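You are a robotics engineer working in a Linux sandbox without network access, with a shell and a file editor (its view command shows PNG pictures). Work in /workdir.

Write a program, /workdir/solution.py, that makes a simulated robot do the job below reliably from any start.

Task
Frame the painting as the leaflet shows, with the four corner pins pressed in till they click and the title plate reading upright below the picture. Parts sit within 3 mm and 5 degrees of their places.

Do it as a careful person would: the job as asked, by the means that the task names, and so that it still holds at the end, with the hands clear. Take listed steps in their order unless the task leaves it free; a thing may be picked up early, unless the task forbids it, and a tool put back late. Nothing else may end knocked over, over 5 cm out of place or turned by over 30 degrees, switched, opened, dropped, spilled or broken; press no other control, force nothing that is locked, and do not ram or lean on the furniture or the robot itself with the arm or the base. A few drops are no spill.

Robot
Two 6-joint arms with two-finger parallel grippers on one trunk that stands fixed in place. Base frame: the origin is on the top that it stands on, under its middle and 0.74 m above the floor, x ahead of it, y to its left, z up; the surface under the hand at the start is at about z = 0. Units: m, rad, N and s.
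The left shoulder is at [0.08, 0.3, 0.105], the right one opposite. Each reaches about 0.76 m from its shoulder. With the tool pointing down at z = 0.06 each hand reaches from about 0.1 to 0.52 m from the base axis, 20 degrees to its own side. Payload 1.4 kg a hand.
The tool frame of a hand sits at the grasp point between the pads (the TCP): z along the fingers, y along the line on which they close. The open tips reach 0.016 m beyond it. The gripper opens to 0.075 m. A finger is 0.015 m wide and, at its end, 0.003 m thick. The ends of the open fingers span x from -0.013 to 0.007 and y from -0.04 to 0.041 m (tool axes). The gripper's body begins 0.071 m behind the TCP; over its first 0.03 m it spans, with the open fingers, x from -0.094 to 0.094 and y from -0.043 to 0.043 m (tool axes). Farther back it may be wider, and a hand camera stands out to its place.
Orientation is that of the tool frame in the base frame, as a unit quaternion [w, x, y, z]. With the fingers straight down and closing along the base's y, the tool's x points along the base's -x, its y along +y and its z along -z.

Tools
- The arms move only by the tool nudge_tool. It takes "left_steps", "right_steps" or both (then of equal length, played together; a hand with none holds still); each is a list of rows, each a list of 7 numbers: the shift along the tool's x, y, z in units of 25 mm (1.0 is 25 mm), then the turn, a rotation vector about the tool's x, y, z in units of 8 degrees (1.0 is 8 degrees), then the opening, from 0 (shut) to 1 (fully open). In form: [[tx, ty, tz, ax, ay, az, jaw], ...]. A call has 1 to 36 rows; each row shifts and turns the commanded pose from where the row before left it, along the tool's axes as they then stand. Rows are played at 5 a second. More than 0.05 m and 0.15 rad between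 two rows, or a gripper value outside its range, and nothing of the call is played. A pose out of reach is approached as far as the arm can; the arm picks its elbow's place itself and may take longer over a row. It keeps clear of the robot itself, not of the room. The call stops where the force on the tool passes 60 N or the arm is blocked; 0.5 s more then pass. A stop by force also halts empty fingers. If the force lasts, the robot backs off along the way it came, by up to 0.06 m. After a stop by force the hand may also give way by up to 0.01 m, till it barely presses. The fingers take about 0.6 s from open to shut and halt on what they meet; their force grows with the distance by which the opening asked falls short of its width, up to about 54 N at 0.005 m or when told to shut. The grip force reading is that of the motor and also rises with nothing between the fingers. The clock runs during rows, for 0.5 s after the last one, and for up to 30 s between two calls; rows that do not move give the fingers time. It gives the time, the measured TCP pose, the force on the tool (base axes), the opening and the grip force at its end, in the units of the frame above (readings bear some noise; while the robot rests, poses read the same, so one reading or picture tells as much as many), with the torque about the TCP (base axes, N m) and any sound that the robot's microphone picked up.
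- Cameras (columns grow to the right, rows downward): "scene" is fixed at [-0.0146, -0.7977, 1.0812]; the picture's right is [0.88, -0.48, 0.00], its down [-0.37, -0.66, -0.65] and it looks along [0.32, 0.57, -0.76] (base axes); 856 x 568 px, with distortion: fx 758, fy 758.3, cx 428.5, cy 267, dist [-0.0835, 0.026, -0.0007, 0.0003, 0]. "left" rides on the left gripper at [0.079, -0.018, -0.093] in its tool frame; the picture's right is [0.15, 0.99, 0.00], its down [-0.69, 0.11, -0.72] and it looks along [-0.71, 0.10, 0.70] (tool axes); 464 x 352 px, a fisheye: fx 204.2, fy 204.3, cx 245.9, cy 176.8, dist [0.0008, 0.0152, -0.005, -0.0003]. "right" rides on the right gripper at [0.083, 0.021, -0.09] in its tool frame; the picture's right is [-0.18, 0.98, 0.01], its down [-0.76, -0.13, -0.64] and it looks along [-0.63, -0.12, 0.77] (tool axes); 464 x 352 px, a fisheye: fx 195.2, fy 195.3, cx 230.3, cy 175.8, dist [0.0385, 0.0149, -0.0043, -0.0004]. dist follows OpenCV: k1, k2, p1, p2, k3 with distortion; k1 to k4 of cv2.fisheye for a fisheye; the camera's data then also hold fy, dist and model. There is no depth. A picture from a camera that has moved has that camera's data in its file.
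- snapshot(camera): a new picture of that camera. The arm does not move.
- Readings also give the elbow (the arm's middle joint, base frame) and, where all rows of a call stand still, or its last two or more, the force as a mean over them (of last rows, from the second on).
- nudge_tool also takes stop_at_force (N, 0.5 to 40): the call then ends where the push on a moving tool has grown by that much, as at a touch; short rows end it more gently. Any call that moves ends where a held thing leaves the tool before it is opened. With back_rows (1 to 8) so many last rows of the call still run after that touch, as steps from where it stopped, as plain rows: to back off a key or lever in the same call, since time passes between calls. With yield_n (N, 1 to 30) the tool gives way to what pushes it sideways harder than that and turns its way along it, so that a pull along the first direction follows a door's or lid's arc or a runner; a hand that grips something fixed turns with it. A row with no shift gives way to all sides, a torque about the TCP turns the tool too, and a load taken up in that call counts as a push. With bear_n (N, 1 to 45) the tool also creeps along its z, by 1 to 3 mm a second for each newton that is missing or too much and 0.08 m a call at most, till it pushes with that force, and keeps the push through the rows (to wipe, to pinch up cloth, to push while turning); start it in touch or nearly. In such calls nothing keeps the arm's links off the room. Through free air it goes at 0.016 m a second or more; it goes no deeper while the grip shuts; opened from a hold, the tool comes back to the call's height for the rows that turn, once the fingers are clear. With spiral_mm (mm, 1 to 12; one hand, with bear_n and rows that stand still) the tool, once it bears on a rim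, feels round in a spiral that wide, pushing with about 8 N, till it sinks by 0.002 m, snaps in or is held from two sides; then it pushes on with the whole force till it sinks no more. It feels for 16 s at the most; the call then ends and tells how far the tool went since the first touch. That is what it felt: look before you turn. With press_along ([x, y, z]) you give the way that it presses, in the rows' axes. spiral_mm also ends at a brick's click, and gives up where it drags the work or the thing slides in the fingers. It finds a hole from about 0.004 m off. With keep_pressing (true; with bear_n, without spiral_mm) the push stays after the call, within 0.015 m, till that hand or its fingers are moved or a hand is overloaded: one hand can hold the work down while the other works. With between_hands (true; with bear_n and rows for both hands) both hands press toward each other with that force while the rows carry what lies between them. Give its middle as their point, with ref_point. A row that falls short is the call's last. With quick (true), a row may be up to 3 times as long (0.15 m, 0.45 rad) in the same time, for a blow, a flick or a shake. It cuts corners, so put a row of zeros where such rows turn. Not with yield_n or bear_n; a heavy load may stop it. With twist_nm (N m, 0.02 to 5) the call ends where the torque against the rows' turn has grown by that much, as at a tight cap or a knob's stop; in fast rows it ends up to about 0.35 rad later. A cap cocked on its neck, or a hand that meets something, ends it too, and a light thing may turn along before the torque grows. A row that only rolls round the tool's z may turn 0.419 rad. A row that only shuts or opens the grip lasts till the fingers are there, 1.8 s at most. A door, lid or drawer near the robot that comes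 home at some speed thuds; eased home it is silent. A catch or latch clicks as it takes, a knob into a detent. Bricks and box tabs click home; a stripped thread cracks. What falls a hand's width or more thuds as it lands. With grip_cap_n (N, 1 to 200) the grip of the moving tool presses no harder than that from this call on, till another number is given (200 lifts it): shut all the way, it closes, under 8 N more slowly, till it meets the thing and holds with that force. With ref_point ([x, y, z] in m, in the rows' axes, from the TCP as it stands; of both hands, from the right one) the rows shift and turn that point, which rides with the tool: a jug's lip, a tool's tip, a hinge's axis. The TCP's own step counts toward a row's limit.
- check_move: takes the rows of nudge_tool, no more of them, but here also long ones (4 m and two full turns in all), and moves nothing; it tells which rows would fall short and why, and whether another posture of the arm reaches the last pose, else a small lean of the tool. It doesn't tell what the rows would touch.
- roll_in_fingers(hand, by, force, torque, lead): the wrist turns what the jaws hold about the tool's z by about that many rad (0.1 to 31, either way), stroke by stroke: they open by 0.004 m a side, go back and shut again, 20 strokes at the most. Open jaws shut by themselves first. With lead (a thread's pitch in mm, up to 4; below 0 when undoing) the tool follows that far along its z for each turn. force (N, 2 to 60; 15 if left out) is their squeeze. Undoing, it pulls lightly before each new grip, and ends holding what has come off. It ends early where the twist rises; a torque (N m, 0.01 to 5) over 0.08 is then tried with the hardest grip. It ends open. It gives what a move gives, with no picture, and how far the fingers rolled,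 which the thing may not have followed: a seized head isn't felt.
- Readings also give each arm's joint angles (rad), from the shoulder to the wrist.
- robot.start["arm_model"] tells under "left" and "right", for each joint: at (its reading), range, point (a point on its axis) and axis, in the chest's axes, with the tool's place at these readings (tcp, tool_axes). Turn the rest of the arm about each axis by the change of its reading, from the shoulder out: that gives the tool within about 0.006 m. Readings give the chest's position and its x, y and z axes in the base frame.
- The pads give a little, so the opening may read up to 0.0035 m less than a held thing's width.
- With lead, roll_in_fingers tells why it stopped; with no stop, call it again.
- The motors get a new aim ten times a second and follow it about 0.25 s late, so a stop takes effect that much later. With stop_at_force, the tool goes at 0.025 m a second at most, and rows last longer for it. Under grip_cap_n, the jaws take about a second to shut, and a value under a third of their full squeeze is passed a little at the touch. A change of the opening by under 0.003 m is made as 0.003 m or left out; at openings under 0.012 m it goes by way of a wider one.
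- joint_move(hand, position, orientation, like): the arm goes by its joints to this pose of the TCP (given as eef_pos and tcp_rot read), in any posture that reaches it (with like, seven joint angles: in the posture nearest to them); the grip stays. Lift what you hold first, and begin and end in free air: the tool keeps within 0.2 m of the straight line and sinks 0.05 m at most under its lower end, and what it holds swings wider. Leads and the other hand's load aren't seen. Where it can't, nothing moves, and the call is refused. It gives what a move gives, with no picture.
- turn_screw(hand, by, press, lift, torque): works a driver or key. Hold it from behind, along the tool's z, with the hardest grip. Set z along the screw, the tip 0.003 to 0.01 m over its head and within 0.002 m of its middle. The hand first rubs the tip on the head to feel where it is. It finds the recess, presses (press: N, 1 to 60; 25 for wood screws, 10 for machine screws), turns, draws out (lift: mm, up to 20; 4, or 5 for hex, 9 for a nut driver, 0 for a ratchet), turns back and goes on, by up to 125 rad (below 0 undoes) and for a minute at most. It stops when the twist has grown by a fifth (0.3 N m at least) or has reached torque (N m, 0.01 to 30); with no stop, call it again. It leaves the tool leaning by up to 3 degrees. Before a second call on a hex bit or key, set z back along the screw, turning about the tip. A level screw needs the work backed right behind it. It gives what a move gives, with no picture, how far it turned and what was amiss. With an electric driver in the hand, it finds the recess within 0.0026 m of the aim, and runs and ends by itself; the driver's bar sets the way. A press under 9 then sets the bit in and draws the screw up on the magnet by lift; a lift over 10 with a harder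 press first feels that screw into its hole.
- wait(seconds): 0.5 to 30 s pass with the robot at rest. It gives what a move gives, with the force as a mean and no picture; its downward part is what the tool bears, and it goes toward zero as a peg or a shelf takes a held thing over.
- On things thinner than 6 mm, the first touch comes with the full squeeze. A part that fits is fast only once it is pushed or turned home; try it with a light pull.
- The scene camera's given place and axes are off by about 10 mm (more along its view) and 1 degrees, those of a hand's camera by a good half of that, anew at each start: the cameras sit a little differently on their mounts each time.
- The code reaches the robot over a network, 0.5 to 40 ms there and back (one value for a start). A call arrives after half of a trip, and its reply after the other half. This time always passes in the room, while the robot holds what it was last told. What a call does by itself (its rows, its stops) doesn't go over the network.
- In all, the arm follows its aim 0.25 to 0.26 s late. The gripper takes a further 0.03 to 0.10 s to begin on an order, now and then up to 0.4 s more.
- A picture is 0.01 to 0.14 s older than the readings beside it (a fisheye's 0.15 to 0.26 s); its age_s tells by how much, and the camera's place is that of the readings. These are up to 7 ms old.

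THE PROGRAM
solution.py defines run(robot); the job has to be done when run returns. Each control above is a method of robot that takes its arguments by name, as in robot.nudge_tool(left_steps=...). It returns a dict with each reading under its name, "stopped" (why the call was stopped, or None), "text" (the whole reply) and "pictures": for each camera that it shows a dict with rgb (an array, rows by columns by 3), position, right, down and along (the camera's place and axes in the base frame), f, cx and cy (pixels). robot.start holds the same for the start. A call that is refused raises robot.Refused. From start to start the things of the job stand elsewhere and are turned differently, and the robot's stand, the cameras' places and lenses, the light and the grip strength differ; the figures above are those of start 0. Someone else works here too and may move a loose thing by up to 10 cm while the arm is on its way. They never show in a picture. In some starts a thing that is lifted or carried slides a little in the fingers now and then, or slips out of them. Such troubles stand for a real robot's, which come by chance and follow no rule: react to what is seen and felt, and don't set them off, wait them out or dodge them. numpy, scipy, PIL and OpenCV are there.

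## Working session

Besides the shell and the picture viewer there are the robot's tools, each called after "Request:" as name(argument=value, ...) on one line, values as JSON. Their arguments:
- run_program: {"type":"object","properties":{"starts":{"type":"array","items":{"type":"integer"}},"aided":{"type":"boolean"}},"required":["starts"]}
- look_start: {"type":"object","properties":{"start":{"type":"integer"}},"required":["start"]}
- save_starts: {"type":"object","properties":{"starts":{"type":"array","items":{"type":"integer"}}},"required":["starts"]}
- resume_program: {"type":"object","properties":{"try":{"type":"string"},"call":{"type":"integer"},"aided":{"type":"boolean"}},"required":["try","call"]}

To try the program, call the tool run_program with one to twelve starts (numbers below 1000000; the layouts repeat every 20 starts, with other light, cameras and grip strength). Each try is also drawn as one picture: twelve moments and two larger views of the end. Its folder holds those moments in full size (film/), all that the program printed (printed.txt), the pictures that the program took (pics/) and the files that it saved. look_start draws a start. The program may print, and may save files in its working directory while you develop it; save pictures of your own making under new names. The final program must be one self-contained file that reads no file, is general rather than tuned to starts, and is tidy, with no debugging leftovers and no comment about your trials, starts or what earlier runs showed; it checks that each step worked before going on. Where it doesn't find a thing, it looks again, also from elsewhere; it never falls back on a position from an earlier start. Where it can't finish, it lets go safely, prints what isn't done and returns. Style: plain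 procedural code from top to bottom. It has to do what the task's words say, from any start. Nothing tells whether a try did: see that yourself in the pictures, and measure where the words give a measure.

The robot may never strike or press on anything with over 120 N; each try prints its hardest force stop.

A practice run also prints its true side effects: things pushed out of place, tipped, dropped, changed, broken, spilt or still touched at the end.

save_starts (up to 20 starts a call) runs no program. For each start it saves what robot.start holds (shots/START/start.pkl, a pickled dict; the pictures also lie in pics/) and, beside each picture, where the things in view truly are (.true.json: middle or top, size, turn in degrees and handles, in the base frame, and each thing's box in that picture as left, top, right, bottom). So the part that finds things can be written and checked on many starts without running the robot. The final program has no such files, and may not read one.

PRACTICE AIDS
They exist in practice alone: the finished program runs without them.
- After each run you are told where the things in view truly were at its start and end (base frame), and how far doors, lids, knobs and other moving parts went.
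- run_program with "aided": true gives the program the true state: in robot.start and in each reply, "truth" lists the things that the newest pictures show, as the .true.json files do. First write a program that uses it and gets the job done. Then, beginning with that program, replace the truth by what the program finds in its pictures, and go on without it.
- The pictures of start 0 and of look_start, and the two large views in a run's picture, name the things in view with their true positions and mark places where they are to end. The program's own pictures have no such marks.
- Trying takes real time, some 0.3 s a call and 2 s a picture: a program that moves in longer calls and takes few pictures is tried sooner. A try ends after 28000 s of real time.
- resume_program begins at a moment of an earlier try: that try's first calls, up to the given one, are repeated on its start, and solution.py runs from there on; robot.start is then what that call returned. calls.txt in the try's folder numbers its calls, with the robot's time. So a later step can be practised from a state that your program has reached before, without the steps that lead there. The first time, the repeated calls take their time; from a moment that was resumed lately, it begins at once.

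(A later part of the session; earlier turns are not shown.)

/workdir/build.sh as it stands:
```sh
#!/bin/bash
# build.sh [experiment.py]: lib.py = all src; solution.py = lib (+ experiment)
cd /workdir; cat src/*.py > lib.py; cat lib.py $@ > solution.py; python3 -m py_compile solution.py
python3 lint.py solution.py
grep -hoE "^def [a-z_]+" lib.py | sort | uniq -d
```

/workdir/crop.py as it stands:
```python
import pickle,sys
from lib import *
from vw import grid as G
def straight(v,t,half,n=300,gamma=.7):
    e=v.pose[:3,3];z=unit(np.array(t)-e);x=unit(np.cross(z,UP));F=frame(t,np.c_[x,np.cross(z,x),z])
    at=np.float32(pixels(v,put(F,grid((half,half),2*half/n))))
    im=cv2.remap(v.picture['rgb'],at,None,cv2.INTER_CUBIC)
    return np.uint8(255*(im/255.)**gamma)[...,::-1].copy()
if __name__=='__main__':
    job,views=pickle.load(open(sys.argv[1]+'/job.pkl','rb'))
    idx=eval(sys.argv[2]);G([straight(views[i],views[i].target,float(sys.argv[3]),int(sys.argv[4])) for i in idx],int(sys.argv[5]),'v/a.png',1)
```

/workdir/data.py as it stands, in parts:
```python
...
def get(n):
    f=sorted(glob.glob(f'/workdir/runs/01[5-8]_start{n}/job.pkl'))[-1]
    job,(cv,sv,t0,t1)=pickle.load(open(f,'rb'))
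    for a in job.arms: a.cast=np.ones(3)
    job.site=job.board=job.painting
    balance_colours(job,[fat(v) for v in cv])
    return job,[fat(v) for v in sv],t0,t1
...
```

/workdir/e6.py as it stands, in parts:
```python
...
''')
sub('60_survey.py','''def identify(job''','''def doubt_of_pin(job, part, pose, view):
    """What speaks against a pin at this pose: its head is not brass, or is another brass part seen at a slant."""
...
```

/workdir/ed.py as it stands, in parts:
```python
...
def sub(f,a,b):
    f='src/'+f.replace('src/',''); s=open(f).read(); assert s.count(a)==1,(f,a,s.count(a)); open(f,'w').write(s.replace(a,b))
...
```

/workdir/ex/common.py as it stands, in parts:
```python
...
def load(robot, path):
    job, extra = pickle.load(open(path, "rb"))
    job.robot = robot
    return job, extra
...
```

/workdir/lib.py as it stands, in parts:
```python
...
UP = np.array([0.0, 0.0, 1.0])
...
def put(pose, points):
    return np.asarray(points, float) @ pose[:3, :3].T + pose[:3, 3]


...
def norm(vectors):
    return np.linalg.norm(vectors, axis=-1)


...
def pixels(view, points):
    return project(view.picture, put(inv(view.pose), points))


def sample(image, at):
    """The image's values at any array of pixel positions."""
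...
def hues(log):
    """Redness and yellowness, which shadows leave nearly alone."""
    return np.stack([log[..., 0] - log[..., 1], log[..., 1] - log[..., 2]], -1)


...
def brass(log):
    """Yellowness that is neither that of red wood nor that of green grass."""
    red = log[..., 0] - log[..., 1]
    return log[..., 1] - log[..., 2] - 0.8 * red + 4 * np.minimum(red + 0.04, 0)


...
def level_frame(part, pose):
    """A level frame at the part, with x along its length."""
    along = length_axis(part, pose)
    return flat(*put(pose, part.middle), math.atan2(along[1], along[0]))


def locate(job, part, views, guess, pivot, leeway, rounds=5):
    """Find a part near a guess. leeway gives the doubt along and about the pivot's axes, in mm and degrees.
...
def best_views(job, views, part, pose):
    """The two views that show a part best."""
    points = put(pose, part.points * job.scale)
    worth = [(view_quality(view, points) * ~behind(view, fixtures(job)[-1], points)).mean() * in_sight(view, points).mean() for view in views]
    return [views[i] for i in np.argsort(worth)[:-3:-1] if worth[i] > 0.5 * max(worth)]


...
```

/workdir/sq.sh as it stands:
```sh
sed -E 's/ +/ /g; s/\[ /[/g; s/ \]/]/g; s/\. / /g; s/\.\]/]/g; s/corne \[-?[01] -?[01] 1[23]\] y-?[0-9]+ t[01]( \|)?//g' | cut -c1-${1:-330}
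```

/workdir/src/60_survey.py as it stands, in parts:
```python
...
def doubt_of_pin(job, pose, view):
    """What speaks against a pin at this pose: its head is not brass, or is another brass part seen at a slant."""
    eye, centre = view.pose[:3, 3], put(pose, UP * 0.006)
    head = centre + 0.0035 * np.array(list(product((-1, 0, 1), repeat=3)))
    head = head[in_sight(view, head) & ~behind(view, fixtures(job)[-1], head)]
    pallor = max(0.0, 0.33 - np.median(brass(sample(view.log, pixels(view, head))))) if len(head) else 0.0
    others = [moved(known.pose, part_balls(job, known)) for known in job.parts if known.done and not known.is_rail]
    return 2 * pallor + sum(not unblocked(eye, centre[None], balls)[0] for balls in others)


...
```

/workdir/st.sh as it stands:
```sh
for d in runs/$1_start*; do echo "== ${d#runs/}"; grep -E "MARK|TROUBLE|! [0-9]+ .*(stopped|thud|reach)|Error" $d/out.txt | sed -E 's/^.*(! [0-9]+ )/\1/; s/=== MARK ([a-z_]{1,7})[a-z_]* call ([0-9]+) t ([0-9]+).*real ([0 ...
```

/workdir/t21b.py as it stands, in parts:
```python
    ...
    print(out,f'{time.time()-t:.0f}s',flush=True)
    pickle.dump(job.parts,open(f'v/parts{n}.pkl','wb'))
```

```bash
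cd /workdir && cat > t82.py <<'EOF'
from data import *
import sys
for n in map(int,sys.argv[1:]):
    job,sv,t0,t1=get(n); P=pickle.load(open(f'v/parts{n}.pkl','rb')); job.parts=P
    for p in P:
        if p.kind=='pin' and p.pose is not None:
            out=[]
            for v in best_views(job,sv,p,p.pose):
                pose,s=locate(job,p,[v],p.pose,level_frame(p,p.pose),(4,4,1,.1,1.5,10),8)
                h=put(pose,UP*.006)+.0035*np.array(list(product((-1,0,1),repeat=3))); L=sample(v.log,pixels(v,h))
                out.append(f"s{s:.2f} b{np.median(brass(L)):.2f} hue{np.median(hues(L),0).round(2)} d{norm(v.pose[:3,3]-pose[:3,3]):.2f} off{norm((pose-p.pose)[:3,3])*1000:.0f}")
            print(n,round(p.score,2),' | '.join(out))
EOF
python3 t82.py 8 9 11 14
```

```text
8 0.91 s0.91 b0.43 hue[0.16 0.55] d0.26 off0 | s0.90 b0.37 hue[0.11 0.45] d0.27 off3
8 0.89 s0.89 b0.26 hue[0.03 0.31] d0.32 off0 | s0.88 b0.31 hue[0.09 0.38] d0.36 off7
8 0.88 s0.88 b0.41 hue[0.13 0.5 ] d0.27 off0 | s0.87 b0.34 hue[0.09 0.39] d0.32 off3
8 0.75 s0.74 b0.18 hue[0.05 0.27] d0.29 off0 | s0.77 b0.32 hue[0.13 0.42] d0.36 off3
9 0.89 s0.86 b0.37 hue[0.09 0.48] d0.34 off0 | s0.91 b0.54 hue[0.08 0.61] d0.34 off2
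9 0.89 s0.90 b0.46 hue[0.04 0.49] d0.27 off0 | s0.83 b0.19 hue[0.01 0.17] d0.29 off3
9 0.83 s0.85 b0.51 hue[0.07 0.59] d0.28 off1 | s0.82 b0.57 hue[0.1  0.64] d0.37 off2
9 0.82 s0.90 b0.69 hue[0.1  0.75] d0.24 off1 | s0.77 b0.19 hue[-0.02  0.16] d0.31 off1
11 0.84 s0.85 b0.42 hue[0.09 0.48] d0.26 off0 | s0.83 b0.43 hue[0.13 0.53] d0.31 off3
11 0.81 s0.84 b0.39 hue[0.11 0.48] d0.27 off0 | s0.79 b0.41 hue[0.1  0.49] d0.27 off3
11 0.78 s0.78 b0.32 hue[0.04 0.34] d0.30 off0 | s0.77 b0.11 hue[-0.01  0.1 ] d0.31 off4
11 0.76 s0.80 b0.41 hue[0.1  0.49] d0.25 off0 | s0.71 b0.37 hue[0.1  0.46] d0.28 off2
14 0.83 s0.82 b0.36 hue[0.09 0.45] d0.24 off0 | s0.84 b0.21 hue[0.03 0.24] d0.28 off2
14 0.82 s0.80 b0.27 hue[0.01 0.28] d0.30 off1
14 0.81 s0.80 b0.30 hue[0.06 0.36] d0.24 off0 | s0.81 b0.24 hue[0.07 0.33] d0.30 off3
```

```bash
cd /workdir && python3 - <<'EOF'
from ed import *
sub('60_survey.py','''    pallor = max(0.0, 0.33 - np.median(brass(sample(view.log, pixels(view, head))))) if len(head) else 0.0
''','''    expected = min(0.33, 0.01 / norm(eye - centre) ** 2)
    pallor = max(0.0, expected - np.median(brass(sample(view.log, pixels(view, head))))) if len(head) else 0.0
''')
EOF
sed -i '/def rep(tag)/s/; .*LAP.*#DEBUG/  #DEBUG/' src/80_rails.py; grep -n "rep(" src/80_rails.py | cut -c1-250
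./build.sh ex/common.py ex/full.py; (python3 t21.py 8 9 > o1.txt 2>&1 &  python3 t21.py 11 14 > o2.txt 2>&1; wait); cat o1.txt o2.txt | cut -c1-200
```

```text
121:    def rep(tag): say("  ", tag, ((put(inv(job.painting) @ hand_now(arm), part.grip[:3, 3]) - (side * CORNER[0] * job.scale, 0, 0)) * 1000).round(1), round(arm.force[2]), end="")  #DEBUG
128:    rep("felt")  #DEBUG
133:    rep("swept")  #DEBUG
137:    rep("down")  #DEBUG
140:    rep("back")  #DEBUG
8: lo82 lo68 sh76 sh70 pl82 pi91 pi89 pi88 pi75 15s
9: lo76 lo73 sh80 sh80 pl89 pi89 pi89 pi83 pi82 15s
11: lo74 lo73 sh75 [short NONE] pl89 pi84 pi81 pi78 pi76 14s
14: lo80 lo79 sh71 sh63 pl85 pi83 pi82 pi81 [pin NONE] 16s
```

Request:
run_program(starts=[201,202,203,204,205,206,207,208,209,210])

```text
start 201: the program ran to its end; ended at 1787 s after 840 calls; force stops 0; side effects: none; picture: runs/068_start201/film.png
truly, at the start (base frame, m): drilled frame rail middle [0.265, 0.232, 0.004], turned 1.0 degrees; long frame rail middle [0.363, 0.164, 0.004], turned 173.0 degrees; short frame rail middle [0.38, -0.28, 0.004], turned -177.0 degrees; short frame rail middle [0.247, -0.47, 0.004], turned -99.0 degrees; title plate middle [0.272, 0.332, 0.002], turned 152.0 degrees; corner pin middle [0.482, -0.399, 0.004], turned -91.0 degrees; corner pin middle [0.351, -0.36, 0.004], turned 117.0 degrees; corner pin middle [0.514, -0.461, 0.004], turned 100.0 degrees; corner pin middle [0.348, -0.488, 0.004], turned -178.0 degrees; framing board middle [0.371, -0.074, 0.008], turned -87.0 degrees; mounted painting middle [0.371, -0.074, 0.002], turned -87.0 degrees; framing leaflet middle [0.634, -0.062, 0.116], turned -87.0 degrees
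truly, at the end (base frame, m): drilled frame rail middle [0.275, -0.08, 0.013], turned -88.0 degrees; long frame rail middle [0.467, -0.071, 0.013], turned 92.0 degrees; short frame rail middle [0.366, 0.049, 0.013], turned -177.0 degrees; short frame rail middle [0.376, -0.199, 0.013], turned 3.0 degrees; title plate middle [0.276, -0.08, 0.022], turned -88.0 degrees; corner pin middle [0.472, -0.195, 0.015], turned -135.0 degrees; corner pin middle [0.461, 0.053, 0.015], turned 83.0 degrees; corner pin middle [0.281, -0.203, 0.015], turned 51.0 degrees; corner pin middle [0.27, 0.044, 0.015], turned -175.0 degrees; framing board middle [0.371, -0.075, 0.008], turned -87.0 degrees; mounted painting middle [0.371, -0.075, 0.002], turned -87.0 degrees

start 202: the program ran to its end; ended at 5424 s after 1968 calls; force stops 0; side effects: none; picture: runs/068_start202/film.png
truly, at the start (base frame, m): drilled frame rail middle [0.421, 0.276, 0.012], turned 174.0 degrees; long frame rail middle [0.412, 0.228, 0.012], turned 170.0 degrees; short frame rail middle [0.232, -0.174, 0.012], turned -9.0 degrees; short frame rail middle [0.365, -0.277, 0.012], turned 175.0 degrees; title plate middle [0.316, 0.34, 0.011], turned -10.0 degrees; corner pin middle [0.22, -0.387, 0.011], turned 140.0 degrees; corner pin middle [0.42, -0.403, 0.011], turned -23.0 degrees; corner pin middle [0.445, -0.323, 0.011], turned 137.0 degrees; corner pin middle [0.235, -0.348, 0.011], turned 42.0 degrees; framing board middle [0.392, -0.001, 0.015], turned -96.0 degrees; mounted painting middle [0.392, -0.001, 0.009], turned -96.0 degrees; framing leaflet middle [0.66, -0.031, 0.122], turned -96.0 degrees
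truly, at the end (base frame, m): drilled frame rail middle [0.297, 0.012, 0.02], turned 83.0 degrees; long frame rail middle [0.486, -0.01, 0.02], turned 83.0 degrees; short frame rail middle [0.406, 0.123, 0.02], turned -7.0 degrees; short frame rail middle [0.377, -0.121, 0.02], turned 173.0 degrees; title plate middle [0.298, 0.012, 0.029], turned -97.0 degrees; corner pin middle [0.472, -0.132, 0.023], turned -26.0 degrees; corner pin middle [0.5, 0.112, 0.023], turned 139.0 degrees; corner pin middle [0.311, 0.134, 0.023], turned 146.0 degrees; corner pin middle [0.283, -0.11, 0.023], turned -155.0 degrees; framing board middle [0.391, 0.0, 0.015], turned -96.0 degrees

start 203: the program ran to its end; ended at 1879 s after 826 calls; force stops 0; side effects: none; picture: runs/068_start203/film.png
truly, at the start (base frame, m): drilled frame rail middle [0.359, 0.25, 0.008], turned 2.0 degrees; long frame rail middle [0.472, 0.341, 0.008], turned -3.0 degrees; short frame rail middle [0.378, -0.168, 0.008], turned -177.0 degrees; short frame rail middle [0.56, -0.376, 0.004], turned 84.0 degrees; title plate middle [0.441, 0.424, 0.007], turned -17.0 degrees; corner pin middle [0.41, -0.263, 0.007], turned 6.0 degrees; corner pin middle [0.427, -0.352, 0.007], turned -157.0 degrees; corner pin middle [0.294, -0.404, 0.003], turned 112.0 degrees; corner pin middle [0.285, -0.231, 0.007], turned 15.0 degrees; mounted painting middle [0.369, 0.036, 0.005], turned -87.0 degrees; framing board middle [0.369, 0.036, 0.011], turned -87.0 degrees; framing leaflet middle [0.63, 0.066, 0.12], turned -88.0 degrees
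truly, at the end (base frame, m): drilled frame rail middle [0.274, 0.033, 0.016], turned -88.0 degrees; long frame rail middle [0.465, 0.04, 0.016], turned -88.0 degrees; short frame rail middle [0.375, -0.087, 0.016], turned -178.0 degrees; short frame rail middle [0.365, 0.16, 0.016], turned -178.0 degrees; title plate middle [0.274, 0.033, 0.025], turned -87.0 degrees; corner pin middle [0.469, -0.083, 0.019], turned -134.0 degrees; corner pin middle [0.46, 0.163, 0.019], turned 59.0 degrees; corner pin middle [0.27, 0.156, 0.019], turned -91.0 degrees; mounted painting middle [0.37, 0.036, 0.005], turned -88.0 degrees; framing board middle [0.369, 0.036, 0.011], turned -87.0 degrees

start 204: the program ran to its end; ended at 1463 s after 666 calls; force stops 0; side effects: none; picture: runs/068_start204/film.png
truly, at the start (base frame, m): drilled frame rail middle [0.346, 0.382, 0.009], turned -179.0 degrees; long frame rail middle [0.274, 0.312, 0.009], turned 2.0 degrees; short frame rail middle [0.316, -0.114, 0.009], turned -179.0 degrees; short frame rail middle [0.506, -0.178, 0.009], turned 19.0 degrees; title plate middle [0.42, 0.47, 0.009], turned 26.0 degrees; corner pin middle [0.367, -0.222, 0.009], turned -17.0 degrees; corner pin middle [0.379, -0.321, 0.005], turned 38.0 degrees; corner pin middle [0.231, -0.336, 0.005], turned -165.0 degrees; corner pin middle [0.506, -0.297, 0.009], turned 13.0 degrees; mounted painting middle [0.355, 0.106, 0.007], turned -87.0 degrees; framing board middle [0.355, 0.106, 0.013], turned -87.0 degrees; framing leaflet middle [0.618, 0.121, 0.122], turned -87.0 degrees
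truly, at the end (base frame, m): drilled frame rail middle [0.259, 0.097, 0.018], turned 95.0 degrees; long frame rail middle [0.452, 0.113, 0.018], turned -85.0 degrees; short frame rail middle [0.366, -0.02, 0.018], turned -175.0 degrees; short frame rail middle [0.345, 0.23, 0.018], turned 5.0 degrees; title plate middle [0.259, 0.097, 0.027], turned -84.0 degrees; corner pin middle [0.463, -0.012, 0.021], turned -39.0 degrees; corner pin middle [0.248, 0.221, 0.021], turned -115.0 degrees; corner pin middle [0.442, 0.237, 0.021], turned 118.0 degrees; corner pin middle [0.269, -0.028, 0.021], turned -22.0 degrees; mounted painting middle [0.356, 0.104, 0.007], turned -85.0 degrees; framing board middle [0.355, 0.106, 0.013], turned -87.0 degrees; framing leaflet middle [0.618, 0.121, 0.122], turned -87.0 degrees

start 205: the program ran to its end; ended at 5655 s after 1989 calls; force stops 0; side effects: none; picture: runs/068_start205/film.png
truly, at the start (base frame, m): drilled frame rail middle [0.3, 0.179, 0.003], turned 5.0 degrees; long frame rail middle [0.343, 0.25, 0.003], turned 12.0 degrees; short frame rail middle [0.472, -0.287, 0.003], turned 175.0 degrees; short frame rail middle [0.503, -0.354, 0.003], turned -173.0 degrees; title plate middle [0.289, 0.341, 0.003], turned -109.0 degrees; corner pin middle [0.416, -0.448, 0.003], turned 28.0 degrees; corner pin middle [0.24, -0.372, -0.001], turned -153.0 degrees; corner pin middle [0.349, -0.38, 0.003], turned -39.0 degrees; framing board middle [0.379, -0.043, 0.007], turned -84.0 degrees; mounted painting middle [0.379, -0.043, 0.001], turned -84.0 degrees; framing leaflet middle [0.641, -0.017, 0.113], turned -84.0 degrees
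truly, at the end (base frame, m): drilled frame rail middle [0.281, -0.053, 0.012], turned -84.0 degrees; long frame rail middle [0.478, -0.033, 0.012], turned -84.0 degrees; short frame rail middle [0.392, -0.17, 0.012], turned -174.0 degrees; short frame rail middle [0.367, 0.083, 0.012], turned -174.0 degrees; title plate middle [0.289, 0.341, 0.003], turned -109.0 degrees; corner pin middle [0.268, 0.073, 0.015], turned -65.0 degrees; corner pin middle [0.294, -0.181, 0.015], turned 97.0 degrees; corner pin middle [0.813, -0.724, -0.001], turned -95.0 degrees; corner pin middle [0.464, 0.094, 0.015], turned -156.0 degrees; framing board middle [0.379, -0.043, 0.007], turned -84.0 degrees; mounted painting middle [0.379, -0.043, 0.001], turned -84.0 degrees; book middle [0.514, 0.789, 0.243], turned -84.0 degrees
Stopped because the corner pin was not found. Not in place: title plate, corner pin.

start 206: the program ran to its end; ended at 6009 s after 2131 calls; force stops 0; side effects: none; picture: runs/068_start206/film.png
truly, at the start (base frame, m): drilled frame rail middle [0.353, 0.298, 0.004], turned 5.0 degrees; long frame rail middle [0.376, 0.23, 0.004], turned -168.0 degrees; short frame rail middle [0.309, -0.257, 0.004], turned 1.0 degrees; short frame rail middle [0.276, -0.416, 0.004], turned -113.0 degrees; title plate middle [0.297, 0.347, 0.004], turned 167.0 degrees; corner pin middle [0.582, -0.474, 0.0], turned -82.0 degrees; corner pin middle [0.623, -0.385, 0.0], turned 170.0 degrees; corner pin middle [0.441, -0.304, 0.003], turned -18.0 degrees; corner pin middle [0.38, -0.32, 0.004], turned -163.0 degrees; mounted painting middle [0.394, -0.005, 0.002], turned -84.0 degrees; framing board middle [0.394, -0.005, 0.008],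 turned -84.0 degrees; framing leaflet middle [0.657, 0.023, 0.119], turned -84.0 degrees
truly, at the end (base frame, m): drilled frame rail middle [0.292, -0.016, 0.013], turned -84.0 degrees; long frame rail middle [0.488, 0.007, 0.013], turned 96.0 degrees; short frame rail middle [0.376, 0.122, 0.013], turned 7.0 degrees; short frame rail middle [0.404, -0.131, 0.013], turned 7.0 degrees; title plate middle [0.298, 0.347, 0.004], turned 167.0 degrees; corner pin middle [0.807, -0.444, 0.0], turned -82.0 degrees; corner pin middle [0.306, -0.142, 0.016], turned 56.0 degrees; corner pin middle [0.277, 0.111, 0.016], turned -110.0 degrees; framing board middle [0.394, -0.005, 0.008], turned -84.0 degrees; mounted painting middle [0.39, -0.005, 0.002], turned -84.0 degrees
Stopped because the corner pin was not found. Not in place: title plate, corner pin.

start 207: the program ran to its end; ended at 1522 s after 696 calls; force stops 0; side effects: none; picture: runs/068_start207/film.png
truly, at the start (base frame, m): drilled frame rail middle [0.28, 0.37, 0.01], turned -2.0 degrees; long frame rail middle [0.29, 0.299, 0.01], turned 9.0 degrees; short frame rail middle [0.247, -0.155, 0.01], turned -170.0 degrees; short frame rail middle [0.321, -0.224, 0.01], turned -174.0 degrees; title plate middle [0.319, 0.476, 0.01], turned 31.0 degrees; corner pin middle [0.467, -0.171, 0.009], turned 108.0 degrees; corner pin middle [0.505, -0.245, 0.005], turned -39.0 degrees; corner pin middle [0.507, -0.341, 0.006], turned 159.0 degrees; corner pin middle [0.467, -0.369, 0.006], turned 72.0 degrees; framing leaflet middle [0.565, 0.081, 0.122], turned -86.0 degrees; mounted painting middle [0.303, 0.062, 0.008], turned -86.0 degrees; framing board middle [0.303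, 0.062, 0.014], turned -86.0 degrees
truly, at the end (base frame, m): drilled frame rail middle [0.2, 0.056, 0.019], turned -86.0 degrees; long frame rail middle [0.403, 0.071, 0.019], turned -86.0 degrees; short frame rail middle [0.292, 0.194, 0.019], turned 4.0 degrees; short frame rail middle [0.311, -0.068, 0.019], turned -176.0 degrees; title plate middle [0.2, 0.056, 0.028], turned -86.0 degrees; corner pin middle [0.394, 0.201, 0.022], turned 37.0 degrees; corner pin middle [0.413, -0.061, 0.022], turned -82.0 degrees; corner pin middle [0.21, -0.076, 0.022], turned -59.0 degrees; corner pin middle [0.191, 0.186, 0.022], turned -43.0 degrees; mounted painting middle [0.302, 0.063, 0.008], turned -86.0 degrees; framing leaflet middle [0.565, 0.081, 0.122], turned -86.0 degrees; framing board middle [0.303, 0.062, 0.014], turned -86.0 degrees

start 208: the program ran to its end; ended at 2890 s after 1318 calls; force stops 0; side effects: none; picture: runs/068_start208/film.png
truly, at the start (base frame, m): drilled frame rail middle [0.438, 0.261, 0.007], turned 166.0 degrees; long frame rail middle [0.42, 0.204, 0.007], turned 174.0 degrees; short frame rail middle [0.379, -0.212, 0.007], turned 174.0 degrees; short frame rail middle [0.404, -0.303, 0.007], turned -177.0 degrees; title plate middle [0.505, 0.346, 0.006], turned 128.0 degrees; corner pin middle [0.278, -0.393, 0.006], turned 31.0 degrees; corner pin middle [0.445, -0.172, 0.006], turned 91.0 degrees; corner pin middle [0.207, -0.231, 0.003], turned 48.0 degrees; corner pin middle [0.413, -0.416, 0.006], turned 110.0 degrees; framing board middle [0.399, -0.009, 0.011], turned -96.0 degrees; mounted painting middle [0.399, -0.009, 0.005], turned -96.0 degrees; framing leaflet middle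 [0.661, -0.035, 0.119], turned -96.0 degrees
truly, at the end (base frame, m): drilled frame rail middle [0.31, 0.002, 0.015], turned 83.0 degrees; long frame rail middle [0.499, -0.021, 0.015], turned 83.0 degrees; short frame rail middle [0.419, 0.113, 0.015], turned 173.0 degrees; short frame rail middle [0.39, -0.132, 0.015], turned 173.0 degrees; title plate middle [0.31, 0.001, 0.024], turned -97.0 degrees; corner pin middle [0.485, -0.144, 0.018], turned -18.0 degrees; corner pin middle [0.514, 0.101, 0.018], turned -42.0 degrees; corner pin middle [0.295, -0.121, 0.018], turned -168.0 degrees; corner pin middle [0.324, 0.124, 0.019], turned -139.0 degrees; framing board middle [0.405, -0.011, 0.011], turned -96.0 degrees; mounted painting middle [0.404, -0.01, 0.005], turned -97.0 degrees

start 209: the program ran to its end; ended at 2053 s after 960 calls; force stops 0; side effects: none; picture: runs/068_start209/film.png
truly, at the start (base frame, m): drilled frame rail middle [0.383, 0.301, 0.01], turned 170.0 degrees; long frame rail middle [0.389, 0.21, 0.01], turned 177.0 degrees; short frame rail middle [0.369, -0.232, 0.01], turned 177.0 degrees; short frame rail middle [0.46, -0.347, 0.01], turned -179.0 degrees; title plate middle [0.435, 0.359, 0.012], turned -18.0 degrees; corner pin middle [0.378, -0.42, 0.009], turned -75.0 degrees; corner pin middle [0.233, -0.378, 0.009], turned -103.0 degrees; corner pin middle [0.575, -0.418, 0.006], turned -167.0 degrees; corner pin middle [0.256, -0.189, 0.009], turned -94.0 degrees; framing board middle [0.379, -0.016, 0.014], turned -93.0 degrees; mounted painting middle [0.379, -0.016, 0.007], turned -93.0 degrees; framing leaflet middle [0.642, -0.028, 0.125], turned -93.0 degrees
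truly, at the end (base frame, m): drilled frame rail middle [0.278, -0.01, 0.019], turned 87.0 degrees; long frame rail middle [0.481, -0.019, 0.019], turned 87.0 degrees; short frame rail middle [0.374, -0.145, 0.019], turned 178.0 degrees; short frame rail middle [0.385, 0.115, 0.019], turned 178.0 degrees; title plate middle [0.278, -0.01, 0.028], turned -93.0 degrees; corner pin middle [0.273, -0.141, 0.022], turned -142.0 degrees; corner pin middle [0.475, -0.15, 0.022], turned -109.0 degrees; corner pin middle [0.284, 0.119, 0.022], turned -155.0 degrees; corner pin middle [0.486, 0.111, 0.022], turned 111.0 degrees; framing board middle [0.379, -0.016, 0.014], turned -93.0 degrees; mounted painting middle [0.38, -0.015, 0.007], turned -92.0 degrees

start 210: the program ran to its end; ended at 1962 s after 892 calls; force stops 0; side effects: none; picture: runs/068_start210/film.png
truly, at the start (base frame, m): drilled frame rail middle [0.379, 0.231, 0.012], turned -4.0 degrees; long frame rail middle [0.384, 0.15, 0.012], turned 179.0 degrees; short frame rail middle [0.379, -0.274, 0.012], turned 179.0 degrees; short frame rail middle [0.46, -0.504, 0.011], turned -153.0 degrees; title plate middle [0.458, 0.263, 0.011], turned 4.0 degrees; corner pin middle [0.461, -0.379, 0.011], turned -70.0 degrees; corner pin middle [0.212, -0.116, 0.008], turned -1.0 degrees; corner pin middle [0.153, -0.157, 0.008], turned 174.0 degrees; corner pin middle [0.282, -0.497, 0.008], turned -50.0 degrees; framing board middle [0.381, -0.066, 0.016], turned -91.0 degrees; mounted painting middle [0.381, -0.066, 0.01], turned -91.0 degrees; framing leaflet middle [0.646, -0.07, 0.13], turned -91.0 degrees
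truly, at the end (base frame, m): drilled frame rail middle [0.285, -0.066, 0.02], turned -90.0 degrees; long frame rail middle [0.479, -0.066, 0.02], turned -90.0 degrees; short frame rail middle [0.381, -0.191, 0.02], turned 180.0 degrees; short frame rail middle [0.383, 0.059, 0.02], turned 0.0 degrees; title plate middle [0.285, -0.066, 0.029], turned -91.0 degrees; corner pin middle [0.285, -0.191, 0.023], turned 72.0 degrees; corner pin middle [0.479, 0.059, 0.024], turned 179.0 degrees; corner pin middle [0.286, 0.059, 0.023], turned 116.0 degrees; corner pin middle [0.478, -0.191, 0.023], turned -93.0 degrees; framing board middle [0.383, -0.067, 0.016], turned -90.0 degrees; mounted painting middle [0.382, -0.066, 0.01], turned -90.0 degrees
```

```bash
cd /workdir; bash st.sh 068
```

```text
== 068_start201
calibra@43;survey@66;clear_t@75;sort_lo@80;build_f@306;set_pin@402;set_pin@537;set_pin@667;set_pin@791;set_pla@837;withdra@840;
t 1787.1 real 1846 cpu 182
== 068_start202
calibra@43;survey@65;clear_t@74;sort_lo@79;T:right arm has no free way;build_f@256;T:short rail could not be picked up;build_f@443;T:short rail lies where no hand can get at it;build_f@632;T:short rail lies where no hand can get at it;build_f@648;T:short rail lies where no hand can get at it;build_f@665;T:short rail lies where no hand can get at it;build_f@682;T:short rail could not be picked up;build_f@1104;T:short rail could not be picked up;build_f@1305;build_f@1528;set_pin@1628;set_pin@1731;set_pin@1820;set_pin@1918;set_pla@1965;withdra@1968;
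t 5424.3 real 4756 cpu 1582
== 068_start203
calibra@43;survey@67;clear_t@78;sort_lo@83;! 168 (right hand): the held thing left the tool;T:short rail slipped out of the fingers;build_f@170;! 257 (right hand): the held thing left the tool;T:short rail slipped out of the fingers;build_f@257;build_f@353;set_pin@442;set_pin@533;set_pin@631;! 704 (right hand): the held thing left the tool;T:corner pin slipped out of the fingers;set_pin@704;set_pin@777;set_pla@823;withdra@826;
t 1879.4 real 1855 cpu 287
== 068_start204
calibra@43;survey@64;clear_t@77;sort_lo@82;build_f@294;set_pin@359;set_pin@456;set_pin@530;set_pin@598;set_pla@663;withdra@666;
t 1462.8 real 1507 cpu 154
== 068_start205
calibra@43;survey@66;clear_t@77;sort_lo@82;build_f@314;set_pin@379;set_pin@473;set_pin@624;T:corner pin lies where no hand can get at it;set_pin@630;T:corner pin was not found;set_pin@722;T:corner pin was not found;set_pin@810;T:corner pin was not found;set_pin@906;T:corner pin was not found;set_pin@1000;T:corner pin was not found;set_pin@1102;T:corner pin was not found;set_pin@1201;T:corner pin was not found;set_pin@1301;T:corner pin was not found;set_pin@1397;T:corner pin was not found;set_pin@1489;T:corner pin was not found;set_pin@1579;T:corner pin was not found;set_pin@1678;T:corner pin was not found;set_pin@1785;T:corner pin was not found;set_pin@1887;T:corner pin was not found;set_pin@1987;withdra@1989;
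t 5655.4 real 3937 cpu 819
Stopped because the corner pin was not found. Not in place: title plate, corner pin.
== 068_start206
calibra@43;survey@65;clear_t@82;sort_lo@87;build_f@306;set_pin@406;set_pin@534;set_pin@653;T:corner pin lies where no hand can get at it;set_pin@658;T:corner pin lies where no hand can get at it;set_pin@709;T:corner pin lies where no hand can get at it;set_pin@771;T:corner pin lies where no hand can get at it;set_pin@775;T:corner pin lies where no hand can get at it;set_pin@779;T:corner pin was not found;set_pin@877;T:corner pin was not found;set_pin@1170;T:corner pin lies where no hand can get at it;set_pin@1212;T:corner pin was not found;set_pin@1336;T:corner pin was not found;set_pin@1437;T:corner pin lies where no hand can get at it;set_pin@1735;T:corner pin lies where no hand can get at it;set_pin@1772;T:corner pin lies where no hand can get at it;set_pin@1776;T:corner pin was not found;set_pin@1915;T:corner pin was not found;set_pin@2129;withdra@2131;
t 6008.9 real 4294 cpu 935
Stopped because the corner pin was not found. Not in place: title plate, corner pin.
== 068_start207
calibra@43;survey@64;clear_t@79;sort_lo@85;! 150 (left hand): the held thing left the tool;T:long rail slipped out of the fingers;build_f@152;build_f@347;set_pin@407;set_pin@499;set_pin@585;set_pin@646;set_pla@693;withdra@696;
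t 1521.9 real 1353 cpu 150
== 068_start208
calibra@43;survey@65;clear_t@76;sort_lo@81;build_f@325;set_pin@411;T:corner pin could not be picked up;set_pin@558;set_pin@786;set_pin@875;set_pin@984;T:title plate could not be picked up;set_pla@1194;set_pla@1315;withdra@1318;
t 2890.5 real 2560 cpu 358
== 068_start209
calibra@43;survey@66;clear_t@101;sort_lo@106;T:short rail does not drop into the notches;build_f@340;T:long rail does not lie as it should;build_f@363;build_f@586;set_pin@643;set_pin@737;! 781 {'right hand out of reach, approached as far as the arm can': "row 2 (row 2: the arm;! 782 {'right hand out of reach, approached as far as the arm can': "row 1 (row 1: the arm;! 783 {'right hand out of reach, approached as far as the arm can': "row 1 (row 1: the arm;! 784 {'right hand out of reach, approached as far as the arm can': "row 1 (row 1: the arm;! 785 {'right hand out of reach, approached as far as the arm can': "row 2 (row 2: the arm;! 786 {'right hand out of reach, approached as far as the arm can': "row 1 (row 1: the arm;set_pin@850;set_pin@911;set_pla@957;withdra@960;
t 2053.1 real 1787 cpu 225
== 068_start210
calibra@43;survey@68;clear_t@107;sort_lo@113;T:short rail does not drop into the notches;build_f@259;! 387 (right hand): the held thing left the tool;T:short rail slipped out of the fingers;build_f@389;build_f@503;set_pin@583;set_pin@656;set_pin@765;set_pin@842;set_pla@889;withdra@892;
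t 1962.3 real 1810 cpu 202
```

```bash
cd /workdir && cat t77.py; for n in 205 206; do echo == $n; python3 t77.py 068_start$n | cut -c1-150 | head -32; sed -n '/MARK survey/,/MARK sort/p' runs/068_start$n/out.txt | cut -c1-150; done
```

```text
from data import *
import sys
last=None
for f in sorted(glob.glob(f'runs/{sys.argv[1]}/k*_again.pkl')):
    job,(part,vs)=pickle.load(open(f,'rb'))
    if part.kind=='pin':
        i=[p is part for p in job.parts if p.kind=='pin'].index(True); s=(i,(part.pose[:2,3]*100).round().tolist())
        if s!=last or len(sys.argv)>2: print(f[-14:-10],round(job.time),i,round(part.score,2),(part.pose[:2,3]*1000).round(),round(math.atan2(part.pose[1,2],part.pose[0,2])/DEG),end=' | ')
        last=s
print()
== 205
k001 177 0 0.9 [ 243. -378.] -62 | k003 186 1 0.89 [ 414. -453.] -151 | k004 189 2 0.89 [ 346. -379.] 141 | k005 194 3 0.9 [ 546. -417.] 89 | k029 684
=== MARK survey call 66 t 153.9 real 176 cpu 34
  creep [ 0.1  0.  -0. ] 4.5
=== MARK clear_the_way call 77 t 193.9 real 200 cpu 37
drilled [2.0, 0.0]
=== MARK sort_long_rails call 82 t 207.5 real 208 cpu 38
== 206
k001 176 0 0.9 [ 626. -383.] 81 | k003 184 1 0.78 [ 440. -308.] -110 | k004 190 2 0.65 [ 383. -325.] -72 | k005 197 3 0.22 [ 792. -450.] 175 | k006 20
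=== MARK survey call 65 t 147.7 real 187 cpu 36
  creep [ 0.8  1.2 -0. ] 4.4
  not at its place corner pin 0.22
  creep [ 0.3 -0.3 -0. ] 5.5
  creep [-0.   0.7  0. ] 4.6
=== MARK clear_the_way call 82 t 210.6 real 227 cpu 41
drilled [0.19, 1.98]
=== MARK sort_long_rails call 87 t 224.9 real 236 cpu 42
```

```bash
cd /workdir && for n in 205 206; do echo == $n; python3 t77.py 068_start$n | cut -c1-2200; done; sed -n '/call 473/,/call 722/p' runs/068_start205/out.txt | grep -v "view\|dip\|press\|^$" | cut -c1-150; echo; sed -n '/call 306/,/call 709/p' runs/068_start206/out.txt | grep -v "view\|dip\|press\|^$"| cut -c1-150
```

```text
== 205
k001 177 0 0.9 [ 243. -378.] -62 | k003 186 1 0.89 [ 414. -453.] -151 | k004 189 2 0.89 [ 346. -379.] 141 | k005 194 3 0.9 [ 546. -417.] 89 | k029 684 1 0.8 [ 411. -451.] -152 | k030 689 1 0.89 [ 374. -466.] -151 | k035 816 2 0.0 [ 345. -377.] 142 | k036 828 2 0.9 [ 250. -297.] 141 | k040 875 2 0.91 [ 201. -538.] 39 | k048 1016 0 0.92 [ 242. -377.] -63 | k052 1067 0 0.87 [ 203. -395.] 71 | k053 1072 0 0.77 [ 205. -384.] 72 | k054 1076 0 0.92 [ 209. -371.] 73 | k055 1080 0 0.92 [ 212. -363.] 71 | k056 1084 0 0.92 [ 215. -356.] 71 | k057 1088 0 0.91 [ 217. -350.] 70 | k058 1094 0 0.92 [ 222. -340.] 72 | k059 1099 0 0.92 [ 223. -333.] 70 | k060 1119 0 0.92 [ 234. -303.] 70 | k061 1123 0 0.92 [ 236. -294.] 70 | k062 1149 0 0.0 [ 205. -236.] 69 | k063 1157 0 0.9 [ 232. -291.] 47 | k066 1197 0 0.9 [ 401. -282.] 110 | k067 1202 0 0.9 [ 401. -272.] 110 | k068 1207 0 0.91 [ 395. -259.] 110 | k069 1212 0 0.9 [ 392. -252.] 110 | k070 1219 0 0.85 [ 388. -243.] 110 | k075 1356 3 0.0 [ 545. -416.] 89 | k076 1362 3 0.9 [ 822. -732.] 5 | 
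== 206
k001 176 0 0.9 [ 626. -383.] 81 | k003 184 1 0.78 [ 440. -308.] -110 | k004 190 2 0.65 [ 383. -325.] -72 | k005 197 3 0.22 [ 792. -450.] 175 | k006 203 3 0.9 [ 818. -448.] 10 | k007 206 0 0.9 [ 632. -371.] 81 | k008 211 0 0.9 [ 627. -380.] 80 | k038 712 1 0.74 [ 440. -309.] -107 | k041 763 1 0.89 [ 184. -395.] 40 | k042 767 1 0.88 [ 184. -395.] 38 | k049 920 2 0.71 [ 383. -325.] -72 | k050 924 2 0.77 [ 388. -345.] -71 | k053 970 2 0.81 [252. 198.] 75 | k061 1166 0 0.9 [ 626. -381.] 83 | k065 1212 0 0.83 [ 538. -299.] 152 | k066 1216 0 0.84 [ 541. -293.] 152 | k074 1412 3 0.89 [ 818. -449.] 9 | k076 1491 3 0.76 [ 804. -446.] 5 | k077 1496 3 0.82 [ 820. -442.] 5 | k078 1543 3 0.76 [ 810. -448.] 10 | k079 1547 3 0.85 [ 811. -443.] 11 | k081 1556 3 0.81 [ 820. -451.] 30 | k084 1718 3 0.89 [ 813. -450.] 19 | k085 1723 3 0.89 [ 822. -447.] 11 | k094 2288 3 0.86 [ 816. -445.] -2 | k096 2407 3 0.65 [ 814. -447.] -180 | k097 2412 3 0.76 [ 817. -448.] 180 | k098 2474 3 0.78 [ 807. -440.] 8 | k099 2478 3 0.85 [ 829. -435.] 9 | k100 2577 3 0.0 [362. 303.] 95 | k101 2639 3 0.47 [ 804. -434.] -58 | k102 2644 3 0.84 [ 823. -451.] 13 | k103 3050 3 0.88 [ 812. -448.] 9 | k104 3054 3 0.89 [ 818. -451.] 13 | k105 3070 3 0.88 [ 818. -443.] 9 | k106 3074 3 0.86 [ 820. -449.] 12 | k109 3105 3 0.87 [ 818. -444.] 8 | k110 3109 3 0.87 [ 823. -449.] 7 | k111 3177 3 0.82 [ 808. -445.] 8 | k112 3182 3 0.84 [ 816. -445.] 17 | k114 3818 3 0.85 [ 821. -446.] 7 | k115 3834 3 0.84 [ 818. -443.] 8 | k116 3838 3 0.82 [ 821. -448.] 5 | k119 4149 3 0.69 [ 814. -443.] -174 | k120 4154 3 0.83 [ 815. -445.] 27 | k121 4325 3 0.77 [ 811. -446.] 15 | k122 4329 3 0.84 [ 827. -446.] 13 | k123 4671 3 0.87 [ 813. -449.] 4 | k124 4676 3 0.88 [ 817. -448.] 14 | k125 4763 3 0.88 [ 815. -446.] 13 | k126 4768 3 0.87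 [ 821. -447.] 8 | k129 4870 3 0.87 [ 813. -448.] 13 | k130 4875 3 0.88 [ 820. -449.] 15 | k135 4908 3 0.85 [ 820. -442.] 5 | k136 4912 3 0.84 [ 823. -447.] 11 | k139 4988 3 0.77 [ 812. -446.] 6 | k140 4993 3 0.79 [ 822. -442.] -168 | k141 5029 3 0.89 [ 815. -446.] 5 | k145 5543 3 0.0 [588. 474.] 90 | k146 5632 3 0.85 [ 815. -446.] 12 | k147 5636 3 0.89 [ 816. -449.] 14 | k150 5699 3 0.75 [ 811. -448.]
=== MARK set_pin call 473 t 1002.9 real 943 cpu 96
  creep [ 0.  -0.1 -0. ] 4.5
plan corner pin [ 0.318 -0.172 -0.005] (8.4, False)
take corner pin right score 0.89 [-0.23  1.09  0.07] [-0.01  0.01  0.87] cost 8.4 [-0.    0.01 -1.  ]
  down [-0.46  0.6  -1.39] [ 0.18  0.17 -0.29] 2 0.0  opening 0.0148 0.0157 [-0.85  0.88 -1.37] [ 0.28  0.1  -0.41]
  in hand 0.84 [ 0.16 -0.46 -0.14] [-0.01 -0.19 -0.35] 0.0148
  creep [2.3 7.1 0. ] 4.8
  creep [2.8 6.8 0. ] 4.4
plan corner pin [ 0.299 -0.194 -0.005] (6.4, True)
  creep [ 3.   6.5 -0. ] 4.1
take corner pin right score 0.91 [-11.57  -0.19  -8.31] [ 0.56 -0.06 -0.77] cost 6.4 [-0.19 -0.56 -0.81]
  creep [ 2.5  6.8 -0. ] 4.4
plan corner pin [ 0.271 -0.181 -0.005] (7.0, False)
  creep [-4.   8.8  0. ] 4.1
take corner pin right score 0.92 [41.8  -7.35  0.01] [-0.    0.    0.47] cost 7.0 [-0. -0. -1.]
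  down [-0.25 -0.11 -0.15] [-0.   -0.24 -0.44] 1 0.0  opening 0.0 0.0157 [-0.48 -0.46 -0.16] [ 0.01 -0.37 -0.44]
  not at its place corner pin 0.0
  creep [ 0.3 -0.2 -0. ] 8.6
plan corner pin [ 0.23  -0.166 -0.005] (8.9, False)
take corner pin right score 0.92 [0.58 1.56 0.17] [-0.   -0.02  1.49] cost 8.9 [-0. -0. -1.]
  down [ 0.42  0.37 -2.69] [ 0.06  0.2  -0.06] 5 0.0  opening 0.0151 0.0157 [ 0.49  1.65 -2.71] [-0.22  0.23 -0.17]
  in hand 0.82 [ 0.52 -0.01  0.1 ] [0.   0.01 0.12] 0.015
  creep [-2.7  6.4 -0. ] 4.7
  creep [-2.2  5.8  0. ] 4.4
plan corner pin [ 0.209 -0.003 -0.001] (5.5, True)
  creep [-1.9  4.8 -0. ] 4.1
take corner pin right score 0.86 [12.98  1.27 -8.57] [0.18 0.16 0.25] cost 5.5 [ 0.2  -0.55 -0.81]
  down [ 0.42 -0.03  0.45] [-0.28 -0.04 -0.29] 2 0.0  opening 0.0148 0.0157 [ 0.42 -0.03  0.45] [-0.28 -0.04 -0.29]
  in hand 0.74 [-0.1  -0.08 -0.15] [-0.   -0.11  0.  ] 0.0148
[  0.1  -0.5 -16.2]22[  1.3  -2.7 -19.3]28
=== MARK set_pin call 624 t 1345.0 real 1310 cpu 149
  not at its place corner pin 0.0
  creep [ 0.2  0.4 -0. ] 6.0
plan corner pin [ 0.728  0.375 -0.005] None
TROUBLE the corner pin lies where no hand can get at it
=== MARK set_pin call 630 t 1362.4 real 1323 cpu 153
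TROUBLE the corner pin was not found
=== MARK set_pin call 722 t 1627.2 real 1492 cpu 192

=== MARK build_frame call 306 t 699.2 real 581 cpu 63
plan corner pin [ 0.306  0.012 -0.001] (7.3, False)
take corner pin right score 0.75 [-0.62 -1.   -0.02] [-0.   -0.02 -0.19] cost 7.3 [ 0.  0. -1.]
  down [0.14 0.03 0.99] [-0.11 -0.11 -0.13] 2 0.0  opening 0.0148 0.0157 [-0.88  0.33  1.13] [-0.1   0.07  0.05]
  in hand 0.82 [-0.36 -0.09 -0.09] [-0.    0.01 -0.04] 0.0148
  creep [ 0.2  0.5 -0. ] 4.4
  creep [ 0.  -0.1 -0. ] 4.3
plan corner pin [ 0.365 -0.251 -0.005] (5.9, True)
take corner pin right score 0.88 [ 0.43 -1.22  0.29] [ 0.22  0.04 -0.3 ] cost 5.9 [-0.44 -0.39 -0.81]
  down [-2.74  0.49  1.96] [-0.36 -1.45  0.83] 6 2.8  opening 0.015 0.0157 [-2.7  -0.74  0.47] [-0.4  -1.4   0.17]
  in hand 0.8 [ 1.28  0.14 -0.3 ] [-0.    0.76  0.03] 0.015
[ -2.5  -1.4 -17.1]26[ -3.1  -2.  -20.4]29
=== MARK set_pin call 406 t 909.3 real 813 cpu 85
  creep [-0.1  0.7 -0. ] 4.7
plan corner pin [ 0.334 -0.045 -0.001] (12.9, False)
take corner pin right score 0.75 [ 0.37 -1.06  0.26] [2.33 0.12 2.33] cost 12.9 [ 0.24 -0.66 -0.71]
  down [ 0.82 -2.58 -0.16] [ 1.01  0.68 -1.1 ] 4 0.0  opening 0.0146 0.0157 [ 0.67 -0.85  0.07] [ 0.53  0.58 -0.96]
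  in hand 0.7 [-1.4   0.03 -0.38] [ 0.   -0.03  0.01] 0.0148
plan corner pin [-0.219 -0.126 -0.001] (5.3, True)
take corner pin left score 0.85 [-0.17 -1.74 -0.21] [ 0.11  0.04 -0.14] cost 5.3 [-0.18 -0.56 -0.81]
  down [-1.31 -0.02  0.99] [ 0.13 -0.11  0.11] 1 0.0  opening 0.015 0.0157 [-1.54 -0.68  0.28] [ 0.07 -0.2   0.11]
  in hand 0.88 [ 2.    0.17 -0.16] [0.   0.31 0.03] 0.015
  seat corner pin 0.87 [ 1.07 -1.93  5.99] [ 5.09  2.56 -0.  ]
[ -2.7  -7.3 -20.3]32[ -2.7  -7.6 -21.2]35
=== MARK set_pin call 534 t 1157.2 real 1098 cpu 103
  creep [-0.3  0.2  0. ] 4.4
plan corner pin [ 0.395  0.189 -0.005] (12.1, False)
take corner pin right score 0.9 [-1.28 -0.28  0.29] [0.89 0.   1.32] cost 12.1 [ 0.49 -0.09 -0.87]
  down [-1.41  0.65 -1.42] [-0.39 -0.53 -0.11] 2 0.0  opening 0.0336 0.0342 [ 0.54  0.89 -1.59] [-0.49 -0.24 -0.12]
  in hand 0.89 [-1.8   0.38 -0.06] [ 0.06  0.08 -0.12] 0.0336
  creep [-0.2 -0.2  0. ] 4.4
plan corner pin [ 0.302  0.114 -0.001] (4.9, True)
take corner pin right score 0.61 [-2.19 -2.58  0.81] [-1.42 -0.05 -1.95] cost 4.9 [ 0.52 -0.28 -0.81]
  down [0.27 0.49 0.64] [-0.12 -0.13 -0.17] 2 0.0  opening 0.0148 0.0157 [-0.16  0.    0.22] [-0.11 -0.17 -0.11]
  in hand 0.67 [-1.37 -0.04 -0.04] [-0.    0.57  0.01] 0.0148
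  seat corner pin 0.88 [0.29 0.83 4.41] [-2.77  0.67  0.02]
[ -0.2  -1.8 -15.1]28[ -0.2  -2.7 -17.2]39
=== MARK set_pin call 653 t 1403.9 real 1372 cpu 123
  creep [ 0.3 -0.5 -0. ] 4.3
plan corner pin [ 0.478  0.376 -0.005] None
TROUBLE the corner pin lies where no hand can get at it
=== MARK set_pin call 658 t 1416.3 real 1379 cpu 125
  creep [ 0.1  0.2 -0. ] 4.7
  creep [0.3 0.4 0. ] 4.3
  creep [ 1.  -0.3  0. ] 4.3
plan corner pin [ 0.477  0.377 -0.003] None
TROUBLE the corner pin lies where no hand can get at it
=== MARK set_pin call 709 t 1555.8 real 1476 cpu 151
```

```bash
cd /workdir && ls runs/068_start205 | grep -v "^k[0-9]\|^m[0-9]" ; ls runs/068_start205/pics | head -5; head -c 600 runs/068_start205/calls.txt; grep -c . runs/068_start205/calls.txt; sed -n '20,70p' runs/068_start205/calls.txt | cut -c1-60 | awk 'NR%5==0'; ls -d runs/0[4-6]* | wc -l; du -sh runs; df -h /workdir | tail -1; cat src/55_calibrate.py | sed -n 60,120p
```

```text
calls.txt
film
film.png
log.pkl
out.txt
pics
printed.txt
solution.py
000_left.json
000_left.png
000_right.json
000_right.png
000_scene.json
1 0.1 s snapshot
2 2.8 s nudge_tool
3 9.7 s nudge_tool
4 9.7 s snapshot
5 13.3 s nudge_tool
6 13.4 s snapshot
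7 16.7 s nudge_tool
8 16.8 s snapshot
9 20.3 s nudge_tool
10 20.4 s snapshot
11 25.1 s nudge_tool
12 25.2 s snapshot
13 28.2 s nudge_tool
14 28.2 s snapshot
15 32.2 s nudge_tool
16 32.3 s snapshot
17 36.0 s nudge_tool
18 36.0 s snapshot
19 39.9 s nudge_tool
20 40.0 s snapshot
21 43.4 s nudge_tool
22 43.5 s snapshot
23 48.3 s nudge_tool
24 54.2 s nudge_tool
25 54.2 s snapshot
26 57.9 s nudge_tool
27 57.9 s snapshot
28 61.1 s nudge_tool
29 61.2 s snapshot
30 64.5 s nudge_tool
31 64.5 s s1989
24 54.2 s nudge_tool
29 61.2 s snapshot
34 71.1 s nudge_tool
39 77.4 s snapshot
44 99.8 s nudge_tool
49 107.4 s nudge_tool
54 123.4 s nudge_tool
59 138.7 s nudge_tool
64 148.5 s snapshot
69 177.0 s snapshot
64
15G	runs
/dev/vda        252G   17G   65G  21% /
    for view, local in zip(views, seen):
        view.pose = camera(painting, scale, local)
    job.site = job.board = painting @ inv(job.painting) @ job.site
    job.painting, job.scale, job.site[2, 3] = painting, scale, painting[2, 3]
    for arm in job.arms:
        arm.offset, arm.stand = own[arm.name][:6], stand_of(arm, own[arm.name])
        arm.mount = inv(arm.tip) @ nudged(arm.stated_mount, own[arm.name][11:])


def balance_colours(job, views):
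    """From now on, the hands' pictures show the board as grey."""
    board = grid(BOARD * job.scale, 0.005).reshape(-1, 3)
    board = put(job.painting, board[~within(board, MOUNT + 0.01)] + UP * BOARD_TOP)
    for arm in job.arms:
        log = np.vstack([sample(view.log, pixels(view, board))[in_sight(view, board)] for view in views if view.arm is arm])
        arm.cast = arm.cast * np.exp(np.median(log - log.mean(1, keepdims=True), axis=0))


def see_fingertips(arm, views):
    """Where the middle between the open fingertips lies in the camera's frame, or None."""
    rgb = np.mean([view.rgb for view in views], axis=0)
    view = SimpleNamespace(picture=arm.lens, rgb=rgb, pose=arm.mount, clear=np.ones(rgb.shape[:2], np.uint8))
    tip = np.array([(x, arm.opening / 2 + y, -back) for back, near, far, thick in FINGERTIP_AS_SEEN for x in (near, far) for y in (0, thick)])
    outline = np.vstack([silhouette([tip * (1, side, 1)], arm.mount[:3, 3], ANY_STEP) for side in (-1, 1)])
    pose, share = fit([view], frame(), lambda eye: outline[outline[:, 2] > -0.02], np.r_[[0.003] * 3, [1e-4] * 3], (5, 3, 2, 1.5))
    return put(inv(arm.mount), pose[:3, 3]) if share > 0.7 else None


def calibrate(job):
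    """Look at the painting from many postures to learn where the hands and their cameras truly are."""
    every, views = [], []
    for arm in job.arms:
        park(job, other(job, arm))
        for joints in study_postures(job, arm, arm.lens, 10):
            travel(job, arm, joints, FULL_OPENING)
            view = look(job, arm.name)
            every.append(view)
            guess, _ = spot_painting(view, job.painting, job.scale, 0.06, np.arange(-10, 11, 2) * DEG)
            pose = painting_by_edges(job, view, guess)
            if pose is not None:
                view.pose = job.painting @ inv(pose) @ view.pose
                views.append(view)
                fit_arms(job, views)
        if sum(view.arm is arm for view in views) < 3:
            raise Trouble(f"the {arm.name} camera could not make out the painting")
        arm.tips_seen = see_fingertips(arm, every[-10:])
    for _ in range(2):
        learn_canvas(job, views)
        for view in every:
            view.pose = hand_of(view.arm, view.joints) @ view.arm.mount
        views = [view for view in every if anchor(job, view) and anchor(job, view)] or views
        pose, _ = fit(views, job.painting, canvas_outline(job.scale, ANY_STEP), np.r_[[0.002] * 3, [DEG] * 3], (2, 1.5))
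        for view in views:
            view.pose = job.painting @ inv(pose) @ view.pose
        fit_arms(job, views)
    learn_canvas(job, views)
    balance_colours(job, views)
    say("calibrated", len(views), round(job.scale, 4), np.sqrt((job.misfit ** 2).mean(0)).round(1), [arm.tips_seen is not None for arm in job.arms])  #DEBUG
    return views  #DEBUG
```

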